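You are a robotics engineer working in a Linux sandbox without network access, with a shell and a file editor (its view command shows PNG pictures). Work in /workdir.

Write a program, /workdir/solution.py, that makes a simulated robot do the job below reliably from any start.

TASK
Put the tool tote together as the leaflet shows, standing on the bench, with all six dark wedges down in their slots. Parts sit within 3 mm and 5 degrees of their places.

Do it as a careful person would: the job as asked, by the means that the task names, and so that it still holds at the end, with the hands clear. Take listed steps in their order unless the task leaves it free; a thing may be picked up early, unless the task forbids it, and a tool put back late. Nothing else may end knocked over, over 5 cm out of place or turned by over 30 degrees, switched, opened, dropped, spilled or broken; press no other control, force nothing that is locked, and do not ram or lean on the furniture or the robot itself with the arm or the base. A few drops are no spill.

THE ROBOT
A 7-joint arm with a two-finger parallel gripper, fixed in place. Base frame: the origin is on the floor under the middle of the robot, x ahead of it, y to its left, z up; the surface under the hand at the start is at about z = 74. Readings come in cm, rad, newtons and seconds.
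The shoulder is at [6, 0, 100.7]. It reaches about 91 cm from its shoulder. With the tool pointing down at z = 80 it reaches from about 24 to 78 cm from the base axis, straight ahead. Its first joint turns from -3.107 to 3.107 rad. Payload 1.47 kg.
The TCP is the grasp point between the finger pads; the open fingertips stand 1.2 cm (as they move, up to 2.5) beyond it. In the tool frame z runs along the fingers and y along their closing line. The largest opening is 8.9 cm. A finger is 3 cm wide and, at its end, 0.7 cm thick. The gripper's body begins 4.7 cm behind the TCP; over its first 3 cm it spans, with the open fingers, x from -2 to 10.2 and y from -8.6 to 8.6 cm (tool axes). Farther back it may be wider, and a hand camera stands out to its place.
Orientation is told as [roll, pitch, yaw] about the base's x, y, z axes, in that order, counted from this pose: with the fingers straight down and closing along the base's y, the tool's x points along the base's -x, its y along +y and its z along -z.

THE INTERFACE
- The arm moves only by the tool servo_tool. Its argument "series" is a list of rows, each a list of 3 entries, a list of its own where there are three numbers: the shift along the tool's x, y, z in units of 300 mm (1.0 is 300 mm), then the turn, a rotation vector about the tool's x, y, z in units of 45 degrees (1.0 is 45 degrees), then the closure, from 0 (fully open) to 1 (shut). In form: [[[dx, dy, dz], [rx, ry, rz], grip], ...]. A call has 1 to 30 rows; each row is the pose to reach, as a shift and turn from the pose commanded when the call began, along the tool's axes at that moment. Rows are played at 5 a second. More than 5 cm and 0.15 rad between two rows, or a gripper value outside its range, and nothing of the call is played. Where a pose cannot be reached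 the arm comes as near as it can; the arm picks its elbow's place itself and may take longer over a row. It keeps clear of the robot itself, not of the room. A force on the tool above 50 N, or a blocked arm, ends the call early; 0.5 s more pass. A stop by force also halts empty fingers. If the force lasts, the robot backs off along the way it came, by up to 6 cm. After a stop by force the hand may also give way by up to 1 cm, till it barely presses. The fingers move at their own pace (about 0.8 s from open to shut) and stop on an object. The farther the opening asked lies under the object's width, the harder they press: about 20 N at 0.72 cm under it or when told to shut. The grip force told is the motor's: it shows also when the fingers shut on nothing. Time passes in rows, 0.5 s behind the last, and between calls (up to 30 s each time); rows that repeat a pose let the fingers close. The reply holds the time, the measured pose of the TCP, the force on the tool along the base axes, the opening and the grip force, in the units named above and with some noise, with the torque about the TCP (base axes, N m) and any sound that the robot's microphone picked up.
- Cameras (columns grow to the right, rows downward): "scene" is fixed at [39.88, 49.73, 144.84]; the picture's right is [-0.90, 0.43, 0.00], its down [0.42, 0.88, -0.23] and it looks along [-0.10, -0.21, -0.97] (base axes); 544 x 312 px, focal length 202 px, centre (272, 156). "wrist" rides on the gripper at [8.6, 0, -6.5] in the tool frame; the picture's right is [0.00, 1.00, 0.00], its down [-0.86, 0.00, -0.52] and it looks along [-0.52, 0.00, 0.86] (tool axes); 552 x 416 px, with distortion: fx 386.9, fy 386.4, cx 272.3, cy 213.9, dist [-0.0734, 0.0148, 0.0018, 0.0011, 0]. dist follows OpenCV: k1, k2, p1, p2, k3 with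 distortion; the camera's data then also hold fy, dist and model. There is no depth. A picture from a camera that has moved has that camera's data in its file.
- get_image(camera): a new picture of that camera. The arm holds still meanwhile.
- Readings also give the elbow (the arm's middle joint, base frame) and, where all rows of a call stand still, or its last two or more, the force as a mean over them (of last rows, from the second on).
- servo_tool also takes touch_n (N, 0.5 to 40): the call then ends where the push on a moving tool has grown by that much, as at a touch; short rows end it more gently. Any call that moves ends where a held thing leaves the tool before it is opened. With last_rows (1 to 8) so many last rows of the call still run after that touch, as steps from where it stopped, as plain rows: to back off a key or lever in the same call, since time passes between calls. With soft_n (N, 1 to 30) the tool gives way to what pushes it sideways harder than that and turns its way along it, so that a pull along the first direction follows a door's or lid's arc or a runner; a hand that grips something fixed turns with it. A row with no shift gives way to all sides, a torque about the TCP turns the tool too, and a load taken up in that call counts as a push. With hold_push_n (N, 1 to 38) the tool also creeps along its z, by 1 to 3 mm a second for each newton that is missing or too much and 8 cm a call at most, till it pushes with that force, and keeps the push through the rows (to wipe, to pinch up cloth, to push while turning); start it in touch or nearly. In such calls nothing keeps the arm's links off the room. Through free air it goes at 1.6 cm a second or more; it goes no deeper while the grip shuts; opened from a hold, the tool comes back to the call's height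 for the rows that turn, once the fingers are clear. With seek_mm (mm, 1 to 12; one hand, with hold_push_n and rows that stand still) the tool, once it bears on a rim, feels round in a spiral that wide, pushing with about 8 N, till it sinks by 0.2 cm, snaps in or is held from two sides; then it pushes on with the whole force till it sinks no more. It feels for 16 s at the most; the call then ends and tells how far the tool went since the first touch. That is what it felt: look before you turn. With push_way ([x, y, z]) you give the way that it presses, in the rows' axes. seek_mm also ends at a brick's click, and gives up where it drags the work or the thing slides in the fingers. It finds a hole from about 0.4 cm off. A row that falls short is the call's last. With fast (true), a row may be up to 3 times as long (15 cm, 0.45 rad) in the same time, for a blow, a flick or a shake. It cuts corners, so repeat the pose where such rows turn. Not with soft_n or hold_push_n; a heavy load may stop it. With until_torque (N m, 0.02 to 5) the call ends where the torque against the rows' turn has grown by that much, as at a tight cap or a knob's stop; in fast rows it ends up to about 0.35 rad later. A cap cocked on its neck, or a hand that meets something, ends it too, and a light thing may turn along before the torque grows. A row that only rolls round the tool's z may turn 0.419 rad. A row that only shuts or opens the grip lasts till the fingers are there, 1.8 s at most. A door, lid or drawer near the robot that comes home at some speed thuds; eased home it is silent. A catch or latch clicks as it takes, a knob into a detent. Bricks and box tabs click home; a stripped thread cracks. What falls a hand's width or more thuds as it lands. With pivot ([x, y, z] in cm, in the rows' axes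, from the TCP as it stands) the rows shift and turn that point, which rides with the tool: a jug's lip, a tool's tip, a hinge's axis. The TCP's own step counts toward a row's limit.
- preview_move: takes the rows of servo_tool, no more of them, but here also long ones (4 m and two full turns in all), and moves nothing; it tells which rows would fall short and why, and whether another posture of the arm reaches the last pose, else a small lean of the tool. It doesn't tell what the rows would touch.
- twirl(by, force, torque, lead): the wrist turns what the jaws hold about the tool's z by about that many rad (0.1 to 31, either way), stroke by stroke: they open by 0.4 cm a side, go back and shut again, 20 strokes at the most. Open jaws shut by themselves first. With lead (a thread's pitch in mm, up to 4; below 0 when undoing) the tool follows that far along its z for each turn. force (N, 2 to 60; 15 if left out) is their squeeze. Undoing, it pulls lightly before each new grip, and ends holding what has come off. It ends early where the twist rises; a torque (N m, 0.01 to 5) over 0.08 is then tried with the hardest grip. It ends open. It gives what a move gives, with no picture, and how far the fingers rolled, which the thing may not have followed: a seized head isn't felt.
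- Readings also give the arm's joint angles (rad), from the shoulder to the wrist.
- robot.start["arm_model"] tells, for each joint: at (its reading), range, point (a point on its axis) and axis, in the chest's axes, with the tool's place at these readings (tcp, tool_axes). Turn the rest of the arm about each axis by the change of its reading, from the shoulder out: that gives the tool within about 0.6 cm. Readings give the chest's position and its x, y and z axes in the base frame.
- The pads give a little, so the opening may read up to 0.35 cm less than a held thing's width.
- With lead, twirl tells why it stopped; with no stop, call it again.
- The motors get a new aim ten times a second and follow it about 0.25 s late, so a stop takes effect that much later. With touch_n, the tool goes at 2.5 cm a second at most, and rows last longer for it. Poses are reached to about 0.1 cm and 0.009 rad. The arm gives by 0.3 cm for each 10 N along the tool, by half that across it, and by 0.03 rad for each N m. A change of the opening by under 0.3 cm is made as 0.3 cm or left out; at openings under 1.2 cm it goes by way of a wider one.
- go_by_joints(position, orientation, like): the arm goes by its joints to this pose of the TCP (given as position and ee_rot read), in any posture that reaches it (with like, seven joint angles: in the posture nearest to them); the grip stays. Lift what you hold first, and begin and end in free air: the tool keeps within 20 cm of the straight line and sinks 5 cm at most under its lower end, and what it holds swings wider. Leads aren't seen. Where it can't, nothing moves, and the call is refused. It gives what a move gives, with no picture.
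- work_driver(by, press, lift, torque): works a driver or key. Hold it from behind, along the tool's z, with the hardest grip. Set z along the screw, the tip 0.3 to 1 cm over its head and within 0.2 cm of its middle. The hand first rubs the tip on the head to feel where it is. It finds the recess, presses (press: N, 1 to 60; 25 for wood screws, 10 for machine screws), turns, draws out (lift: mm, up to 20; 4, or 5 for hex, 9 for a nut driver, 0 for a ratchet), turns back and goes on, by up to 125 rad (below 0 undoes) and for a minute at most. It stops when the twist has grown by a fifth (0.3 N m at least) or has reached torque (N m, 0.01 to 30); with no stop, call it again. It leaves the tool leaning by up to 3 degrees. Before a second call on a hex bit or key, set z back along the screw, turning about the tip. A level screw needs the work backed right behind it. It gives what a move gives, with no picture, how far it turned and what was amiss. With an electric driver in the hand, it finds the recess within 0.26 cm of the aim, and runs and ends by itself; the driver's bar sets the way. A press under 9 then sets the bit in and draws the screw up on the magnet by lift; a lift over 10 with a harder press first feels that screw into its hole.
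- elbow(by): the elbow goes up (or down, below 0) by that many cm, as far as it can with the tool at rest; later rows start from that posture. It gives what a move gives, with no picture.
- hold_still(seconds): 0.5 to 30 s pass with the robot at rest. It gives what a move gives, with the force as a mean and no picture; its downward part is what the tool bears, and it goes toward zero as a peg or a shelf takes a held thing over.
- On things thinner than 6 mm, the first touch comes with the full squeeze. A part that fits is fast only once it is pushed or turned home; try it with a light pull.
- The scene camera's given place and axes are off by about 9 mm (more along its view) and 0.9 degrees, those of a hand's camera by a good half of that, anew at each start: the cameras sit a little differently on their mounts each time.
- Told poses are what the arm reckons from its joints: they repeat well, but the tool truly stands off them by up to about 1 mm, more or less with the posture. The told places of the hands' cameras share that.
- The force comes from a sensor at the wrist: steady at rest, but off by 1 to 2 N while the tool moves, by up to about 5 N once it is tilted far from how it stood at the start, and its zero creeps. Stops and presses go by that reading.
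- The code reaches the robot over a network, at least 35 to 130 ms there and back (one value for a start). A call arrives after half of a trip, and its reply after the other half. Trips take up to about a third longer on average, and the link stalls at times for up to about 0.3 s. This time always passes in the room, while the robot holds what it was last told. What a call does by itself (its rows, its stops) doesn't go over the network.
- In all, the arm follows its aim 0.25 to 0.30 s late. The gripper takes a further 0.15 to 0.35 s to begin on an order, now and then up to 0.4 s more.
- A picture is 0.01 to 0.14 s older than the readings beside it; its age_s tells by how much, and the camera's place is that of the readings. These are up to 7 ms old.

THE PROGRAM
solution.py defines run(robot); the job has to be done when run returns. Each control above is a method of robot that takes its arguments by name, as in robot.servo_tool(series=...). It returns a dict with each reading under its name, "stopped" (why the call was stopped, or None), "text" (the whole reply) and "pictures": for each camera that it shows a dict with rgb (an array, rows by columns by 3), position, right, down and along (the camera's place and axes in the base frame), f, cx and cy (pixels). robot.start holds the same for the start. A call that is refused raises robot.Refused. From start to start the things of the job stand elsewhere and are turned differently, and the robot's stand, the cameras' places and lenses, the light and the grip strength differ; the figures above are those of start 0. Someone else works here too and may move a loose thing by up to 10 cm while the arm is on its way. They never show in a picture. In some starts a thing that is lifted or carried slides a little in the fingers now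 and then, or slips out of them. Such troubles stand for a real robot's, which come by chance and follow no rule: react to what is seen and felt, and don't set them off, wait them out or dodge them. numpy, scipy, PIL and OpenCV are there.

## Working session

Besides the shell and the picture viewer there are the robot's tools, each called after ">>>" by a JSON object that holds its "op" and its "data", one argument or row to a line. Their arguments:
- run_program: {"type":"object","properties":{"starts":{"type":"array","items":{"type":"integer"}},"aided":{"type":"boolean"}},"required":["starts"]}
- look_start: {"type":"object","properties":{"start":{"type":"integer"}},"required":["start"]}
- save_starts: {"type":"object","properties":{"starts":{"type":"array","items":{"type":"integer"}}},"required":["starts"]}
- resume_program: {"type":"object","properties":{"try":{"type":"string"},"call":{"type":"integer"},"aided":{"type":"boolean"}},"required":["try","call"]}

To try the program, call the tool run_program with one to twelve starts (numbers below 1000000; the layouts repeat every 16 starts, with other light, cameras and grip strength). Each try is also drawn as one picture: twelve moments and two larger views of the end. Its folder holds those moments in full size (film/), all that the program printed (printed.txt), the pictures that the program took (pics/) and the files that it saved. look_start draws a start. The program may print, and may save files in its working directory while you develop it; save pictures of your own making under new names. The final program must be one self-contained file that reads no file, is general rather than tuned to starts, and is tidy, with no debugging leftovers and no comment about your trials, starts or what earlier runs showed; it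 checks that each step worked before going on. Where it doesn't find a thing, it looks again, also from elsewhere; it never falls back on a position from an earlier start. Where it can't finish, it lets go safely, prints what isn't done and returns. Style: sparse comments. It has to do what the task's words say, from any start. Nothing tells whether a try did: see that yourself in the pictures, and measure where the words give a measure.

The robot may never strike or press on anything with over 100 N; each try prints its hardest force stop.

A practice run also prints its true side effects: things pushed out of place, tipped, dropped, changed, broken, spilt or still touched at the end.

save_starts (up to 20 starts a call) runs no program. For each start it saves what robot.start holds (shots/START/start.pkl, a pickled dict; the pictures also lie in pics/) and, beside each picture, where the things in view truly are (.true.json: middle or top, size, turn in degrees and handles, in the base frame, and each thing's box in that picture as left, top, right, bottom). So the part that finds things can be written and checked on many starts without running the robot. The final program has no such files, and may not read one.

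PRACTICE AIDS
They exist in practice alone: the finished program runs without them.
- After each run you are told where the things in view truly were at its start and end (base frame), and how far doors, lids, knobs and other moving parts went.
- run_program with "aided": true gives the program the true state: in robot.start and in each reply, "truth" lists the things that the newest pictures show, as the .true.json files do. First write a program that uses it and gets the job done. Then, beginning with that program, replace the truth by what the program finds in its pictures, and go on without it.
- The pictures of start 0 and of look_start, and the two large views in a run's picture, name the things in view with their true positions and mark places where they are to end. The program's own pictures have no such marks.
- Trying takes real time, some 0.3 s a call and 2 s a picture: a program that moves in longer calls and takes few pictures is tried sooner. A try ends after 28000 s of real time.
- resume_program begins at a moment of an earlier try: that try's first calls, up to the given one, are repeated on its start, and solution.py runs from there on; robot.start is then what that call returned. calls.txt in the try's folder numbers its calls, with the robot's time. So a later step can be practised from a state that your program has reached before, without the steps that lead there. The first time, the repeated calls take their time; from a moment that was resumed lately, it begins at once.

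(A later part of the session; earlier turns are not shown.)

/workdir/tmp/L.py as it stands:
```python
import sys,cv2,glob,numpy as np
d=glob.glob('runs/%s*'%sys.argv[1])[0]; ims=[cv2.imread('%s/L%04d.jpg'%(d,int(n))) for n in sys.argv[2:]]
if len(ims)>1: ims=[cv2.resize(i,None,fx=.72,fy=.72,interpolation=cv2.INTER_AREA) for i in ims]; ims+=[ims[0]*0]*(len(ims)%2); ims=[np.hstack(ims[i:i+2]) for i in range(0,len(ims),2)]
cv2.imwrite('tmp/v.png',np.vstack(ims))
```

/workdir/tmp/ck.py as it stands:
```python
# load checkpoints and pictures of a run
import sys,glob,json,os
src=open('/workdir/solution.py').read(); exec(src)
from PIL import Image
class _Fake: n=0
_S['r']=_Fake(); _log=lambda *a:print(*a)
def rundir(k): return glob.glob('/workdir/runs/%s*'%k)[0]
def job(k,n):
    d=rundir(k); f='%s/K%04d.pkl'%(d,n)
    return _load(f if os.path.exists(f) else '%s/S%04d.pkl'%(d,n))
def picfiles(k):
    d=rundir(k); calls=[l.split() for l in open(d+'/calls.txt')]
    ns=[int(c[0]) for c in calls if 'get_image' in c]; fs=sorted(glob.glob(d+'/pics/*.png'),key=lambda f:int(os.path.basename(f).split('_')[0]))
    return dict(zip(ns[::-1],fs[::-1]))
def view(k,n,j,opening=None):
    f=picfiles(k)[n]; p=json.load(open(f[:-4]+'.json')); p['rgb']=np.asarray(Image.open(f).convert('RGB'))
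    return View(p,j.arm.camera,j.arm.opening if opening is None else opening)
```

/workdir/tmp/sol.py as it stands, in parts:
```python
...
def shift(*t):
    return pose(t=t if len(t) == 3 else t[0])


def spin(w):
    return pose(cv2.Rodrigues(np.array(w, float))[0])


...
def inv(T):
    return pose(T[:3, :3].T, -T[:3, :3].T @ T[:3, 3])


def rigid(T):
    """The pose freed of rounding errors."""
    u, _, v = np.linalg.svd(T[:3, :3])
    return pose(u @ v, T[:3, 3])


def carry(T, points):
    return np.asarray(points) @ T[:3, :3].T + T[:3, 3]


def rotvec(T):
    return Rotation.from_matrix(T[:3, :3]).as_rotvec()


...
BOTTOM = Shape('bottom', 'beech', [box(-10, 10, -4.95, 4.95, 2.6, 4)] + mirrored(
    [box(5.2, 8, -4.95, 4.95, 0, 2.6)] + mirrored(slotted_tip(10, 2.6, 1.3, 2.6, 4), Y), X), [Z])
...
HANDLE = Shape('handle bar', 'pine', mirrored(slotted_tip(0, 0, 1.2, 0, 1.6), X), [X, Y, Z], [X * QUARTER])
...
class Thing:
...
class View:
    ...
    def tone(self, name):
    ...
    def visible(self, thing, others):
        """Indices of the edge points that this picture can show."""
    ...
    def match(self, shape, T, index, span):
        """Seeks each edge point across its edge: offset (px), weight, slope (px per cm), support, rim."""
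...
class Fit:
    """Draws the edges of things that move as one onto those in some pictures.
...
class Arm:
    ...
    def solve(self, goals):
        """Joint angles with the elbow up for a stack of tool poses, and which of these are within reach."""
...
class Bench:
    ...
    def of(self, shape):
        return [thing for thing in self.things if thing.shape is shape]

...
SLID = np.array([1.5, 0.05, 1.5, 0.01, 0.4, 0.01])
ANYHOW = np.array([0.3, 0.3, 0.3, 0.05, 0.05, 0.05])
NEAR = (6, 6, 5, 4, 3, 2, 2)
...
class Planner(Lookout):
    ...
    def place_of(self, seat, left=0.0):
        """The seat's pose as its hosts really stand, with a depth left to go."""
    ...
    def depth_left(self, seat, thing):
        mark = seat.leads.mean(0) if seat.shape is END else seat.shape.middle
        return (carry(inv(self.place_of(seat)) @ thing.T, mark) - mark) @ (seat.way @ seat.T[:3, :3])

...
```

View /workdir/tmp/v.png

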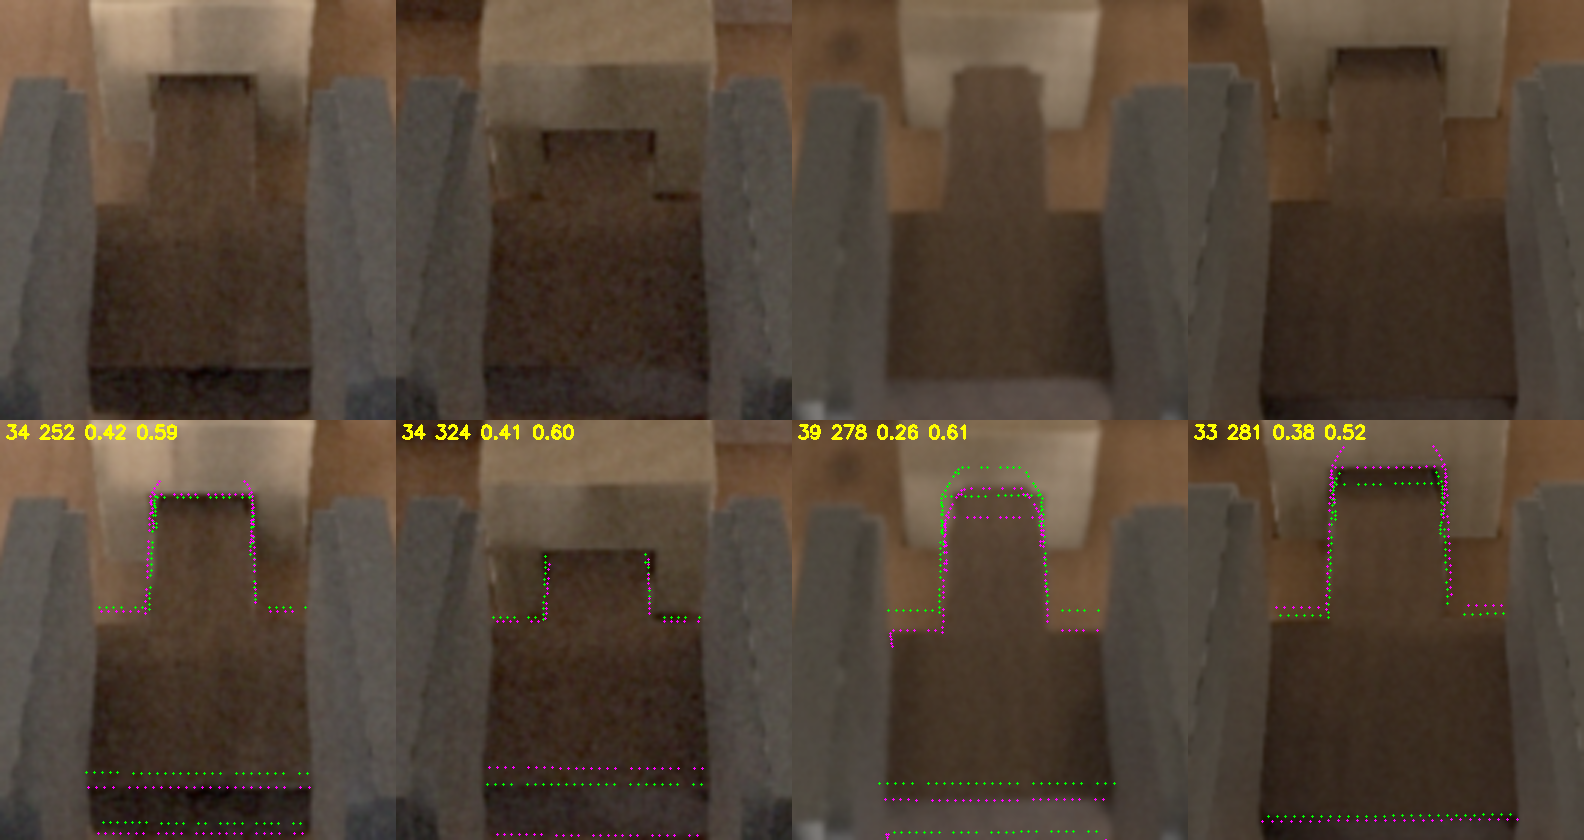

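```bash
cd /workdir && cat > tmp/a5.py <<'E'
# depth bias of free in-hand fits at the first look after a grip
exec(open('tmp/ck.py').read())
import sys,collections
class Fit2:
    def __init__(self, things, views, others, spread, about, spans, swell):
        move=np.eye(4); others=[o for o in others if o not in things]
        back, stiffness = inv(about), np.diag(np.r_[spread,swell] ** -2.); b=0
        for step, span in enumerate(spans):
            if step in (0, len(spans) - 2):
                group = [Thing(thing.shape, move @ thing.T) for thing in things]
                seen = [(view, thing, view.visible(moved, others + group)) for view in views for thing, moved in zip(things, group)]
            so_far = back @ move @ about
            H, g = stiffness.copy(), -stiffness @ np.r_[so_far[:3, 3], rotvec(so_far),0]
            for view, thing, index in seen:
                offset, weight, slope, good, rim = view.match(thing.shape, move @ thing.T, index, span)
                slope = slope @ about[:3, :3]
                J = np.c_[slope, np.cross(carry(back @ move @ thing.T, thing.shape.edges[index]), slope),rim]
                H += J.T @ (J * weight[:, None]); g += J.T @ (weight * offset)
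            change = np.linalg.solve(H, g)
            move = rigid(about @ shift(change[:3]) @ spin(change[3:6]) @ back @ move)
        self.move=move; self.b=change[6]
res=collections.defaultdict(list)
for run in ['023_start33','023_start34','023_start39','023_start45','021_start12']:
    d=rundir(run); ks=sorted(int(os.path.basename(f)[1:5]) for f in glob.glob(d+'/K*.pkl')); prev=None
    for n in ks:
        j=job(run,n)
        if j.held and prev is not None and not prev.held and j.held.shape is not BOTTOM:
            t=j.held; row=[]
            for gamma,sw in ((1,1e-3),(1,.7),(2.2,1e-3),(2.2,.7)):
                v=view(run,n,j); v.tone('bench')
                if gamma!=1:
                    f=picfiles(run)[n]; rgb=np.asarray(Image.open(f).convert('RGB'),np.float32); lin=cv2.GaussianBlur((rgb/255)**gamma,(0,0),.6)
                    loc=cv2.GaussianBlur(lin.mean(2),(0,0),12)[...,None]; v.image=(lin/loc**(1-1/gamma)*255/gamma).astype(np.float32)
                pads=v.tool@shift(0,0,1.5); t.T=v.tool@j.first_hold
                f=Fit2([t],[v],j.things,SLID/np.array([4,1,4,1,6,1]),pads,(8,6,5,4,3,2,2,2),sw); dd=inv(pads)@f.move@pads; row.append([dd[0,3],dd[2,3],rotvec(dd)[1],f.b])
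            res[t.shape.name].append(row)
        prev=j
np.set_printoptions(precision=3,suppress=True,linewidth=150)
for k,r in res.items():
    r=np.array(r); print(k,len(r))
    for i in range(4): print('   med',np.median(r[:,i],0),' mad',np.median(np.abs(r[:,i]-np.median(r[:,i],0)),0)*1.5)
E
python3 tmp/a5.py
```

```text
handle bar 11
   med [-0.002  0.027 -0.008 -0.   ]  mad [0.034 0.051 0.021 0.   ]
   med [-0.014  0.013 -0.008 -0.058]  mad [0.031 0.056 0.014 0.127]
   med [-0.005  0.039 -0.005 -0.   ]  mad [0.051 0.074 0.017 0.   ]
   med [-0.006  0.008 -0.006 -0.078]  mad [0.02  0.1   0.007 0.176]
wedge 35
   med [-0.23   0.144  0.    -0.   ]  mad [0.176 0.092 0.017 0.   ]
   med [-0.185  0.101 -0.001 -0.115]  mad [0.141 0.084 0.018 0.12 ]
   med [-0.2    0.078  0.011 -0.   ]  mad [0.1   0.067 0.013 0.   ]
   med [-0.171  0.067  0.012 -0.037]  mad [0.085 0.09  0.01  0.109]
end 8
   med [ 0.017 -0.056  0.     0.   ]  mad [0.026 0.067 0.003 0.   ]
   med [ 0.017 -0.069 -0.004 -0.007]  mad [0.034 0.059 0.006 0.046]
   med [ 0.007 -0.063 -0.    -0.   ]  mad [0.02  0.058 0.002 0.   ]
   med [ 0.011 -0.064 -0.001  0.   ]  mad [0.013 0.051 0.004 0.041]
side 11
   med [-0.016 -0.161 -0.029 -0.   ]  mad [0.053 0.038 0.013 0.   ]
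   med [-0.011 -0.161 -0.024 -0.043]  mad [0.022 0.116 0.012 0.161]
   med [-0.019 -0.107 -0.021 -0.   ]  mad [0.048 0.072 0.015 0.   ]
   med [-0.007 -0.112 -0.021 -0.037]  mad [0.034 0.032 0.01  0.076]
divider 12
   med [-0.015 -0.138 -0.016 -0.   ]  mad [0.03  0.06  0.011 0.   ]
   med [ 0.004 -0.133 -0.008 -0.013]  mad [0.034 0.063 0.01  0.185]
   med [-0.007 -0.075 -0.004 -0.   ]  mad [0.021 0.029 0.009 0.   ]
   med [ 0.003 -0.07  -0.003 -0.059]  mad [0.024 0.039 0.006 0.143]
```

```bash
cd /workdir && sed -e "s/for gamma,sw in ((1,1e-3),(1,.7),(2.2,1e-3),(2.2,.7)):/for gamma,sw,W in VAR:/; s/j.held.shape is not BOTTOM/j.held.shape is WEDGE/; s/pads=v.tool@shift(0,0,1.5); t.T/t.shape=W; pads=v.tool@shift(0,0,1.5); t.T/" -e "s/^res=.*/def mk(h,hx=.6):\n    tip=np.r_[box(-.4,.4,-.4,.4,0,1)[:4],box(-hx,hx,-h,h,0,.6)[4:]]; return Shape('wedge','walnut',[box(-hx,hx,-1.2,1.2,2.2,4.2),box(-hx,hx,-h,h,.6,2.2),tip],[Z],[],.08)\nVAR=[(1,1e-3,mk(.6)),(1,1e-3,mk(.59)),(1,1e-3,mk(.58)),(1,1e-3,mk(.585,.585))]\n&/" tmp/a5.py > tmp/a6.py; python3 tmp/a6.py
```

```text
wedge 35
   med [-0.23   0.144  0.    -0.   ]  mad [0.176 0.092 0.017 0.   ]
   med [-0.144  0.079  0.005  0.   ]  mad [0.198 0.104 0.013 0.   ]
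   med [-0.109  0.052  0.006  0.   ]  mad [0.183 0.1   0.014 0.   ]
   med [-0.095  0.05  -0.005  0.   ]  mad [0.19  0.129 0.011 0.   ]
```

```bash
cd /workdir && cat > tmp/a7.py <<'E'
exec(open('tmp/ck.py').read())
import re
for run,n in (('023_start39',968),('023_start34',699),('023_start39',1008),('023_start39',978)):
    j=job(run,n); v=view(run,n,j); seat=j.steps[4][0]; bar=j.of(HANDLE)[0]; others=[o for o in j.things if o is not bar and not o.lost]
    print(run,n,round(j.depth_left(seat,bar),2))
    for left in np.arange(-.8,4.9,.4):
        f=Fit([Thing(HANDLE,j.place_of(seat,left))],[v],others,ANYHOW/10*[4,1,1,1,1,1],j.place_of(seat,left),spans=NEAR)
        print('  %.1f:%.2f %.2f/%d'%(left,j.depth_left(seat,Thing(HANDLE,f.T)),f.score,f.total),end='')
    print()
E
python3 tmp/a7.py
```

```text
023_start39 968 3.13
  -0.8:-0.80 0.46/110  -0.4:-0.48 0.47/121  0.0:0.00 0.48/111  0.4:0.29 0.48/113  0.8:0.76 0.49/114  1.2:1.20 0.52/110  1.6:1.57 0.52/113  2.0:2.09 0.51/125  2.4:2.38 0.48/117  2.8:2.83 0.54/126  3.2:3.15 0.53/128  3.6:3.54 0.60/144  4.0:3.99 0.56/131  4.4:4.42 0.56/125  4.8:4.81 0.53/122
023_start34 699 0.01
  -0.8:-0.84 0.79/198  -0.4:-0.41 0.79/196  0.0:-0.00 0.88/237  0.4:0.20 0.82/196  0.8:0.65 0.82/174  1.2:1.20 0.83/168  1.6:1.45 0.86/164  2.0:1.96 0.87/152  2.4:2.35 0.84/148  2.8:2.80 0.90/139  3.2:3.20 0.89/138  3.6:3.59 0.84/140  4.0:4.00 0.85/142  4.4:4.40 0.85/146  4.8:4.74 0.85/153
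023_start39 1008 0.01
  -0.8:-0.80 0.37/63  -0.4:-0.40 0.39/63  0.0:-0.00 0.41/63  0.4:0.40 0.43/63  0.8:0.80 0.46/65  1.2:1.20 0.53/65  1.6:1.60 0.56/65  2.0:2.00 0.57/66  2.4:2.40 0.60/66  2.8:2.78 0.72/69  3.2:3.20 0.71/69  3.6:3.60 0.71/68  4.0:4.05 0.70/73  4.4:4.23 0.71/73  4.8:4.80 0.65/65
023_start39 978 0.0
  -0.8:-0.80 0.16/14  -0.4:-0.40 0.16/12  0.0:-0.00 0.18/13  0.4:0.40 0.20/12  0.8:0.80 0.23/12  1.2:1.20 0.24/11  1.6:1.60 0.29/14  2.0:2.00 0.31/12  2.4:2.40 0.34/12  2.8:2.80 0.67/12  3.2:3.20 0.66/12  3.6:3.60 0.68/12  4.0:4.00 0.66/11  4.4:4.40 0.69/13  4.8:4.80 0.70/13
```

```bash
cd /workdir && grep -A12 " 47[0-9] take divider" runs/023_start33/log.txt | cut -c1-190 | head -14; python3 tmp/L.py 023_start33 482 485; python3 -c "
import cv2; i=cv2.imread('tmp/v.png'); cv2.imwrite('tmp/v.png',cv2.resize(i,None,fx=.7,fy=.7,interpolation=cv2.INTER_AREA))"
```

```text
 474 take divider [85.7, 5.2, 75.9] G [-0.53, 0.0, 3.38] tilt 0.33 w 1.2 goal [65.8, 9.8, 73.9]
 479 look  tote 0.00/0 [55.47, 32.6, 73.88]  
 482 look held 0.72/114 d[0.01, -0.02, -0.0] r[-0.002, 0.016, 0.0] tote 0.00/0 [55.47, 32.6, 73.88]  
 482   opening 1.2
 482 set_down
 485 look held 0.79/120 d[-0.68, -0.0, 1.73] r[-0.002, 0.012, -0.003] tote 0.30/3 [55.47, 32.6, 73.88]  
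 490   creep False steps 3 of 18 F [-0.5, -0.4, -0.6, 0.4] [-0.6, -0.4, -0.5, 0.6]
 493 look  tote 0.78/56 [55.49, 32.8, 73.88]  
 493 == next divider done 8 clock 936.2 cpu 121
 493 take divider [65.7, 9.7, 75.9] G [-0.0, 0.0, 2.85] tilt 0.0 w 1.2 goal 0.0
 497 look  tote 0.00/0 [55.49, 32.8, 73.88]  
 500 look held 0.88/128 d[0.07, -0.01, -0.09] r[-0.002, -0.007, 0.001] tote 0.00/0 [55.49, 32.8, 73.88]  
 500   opening 1.2
```

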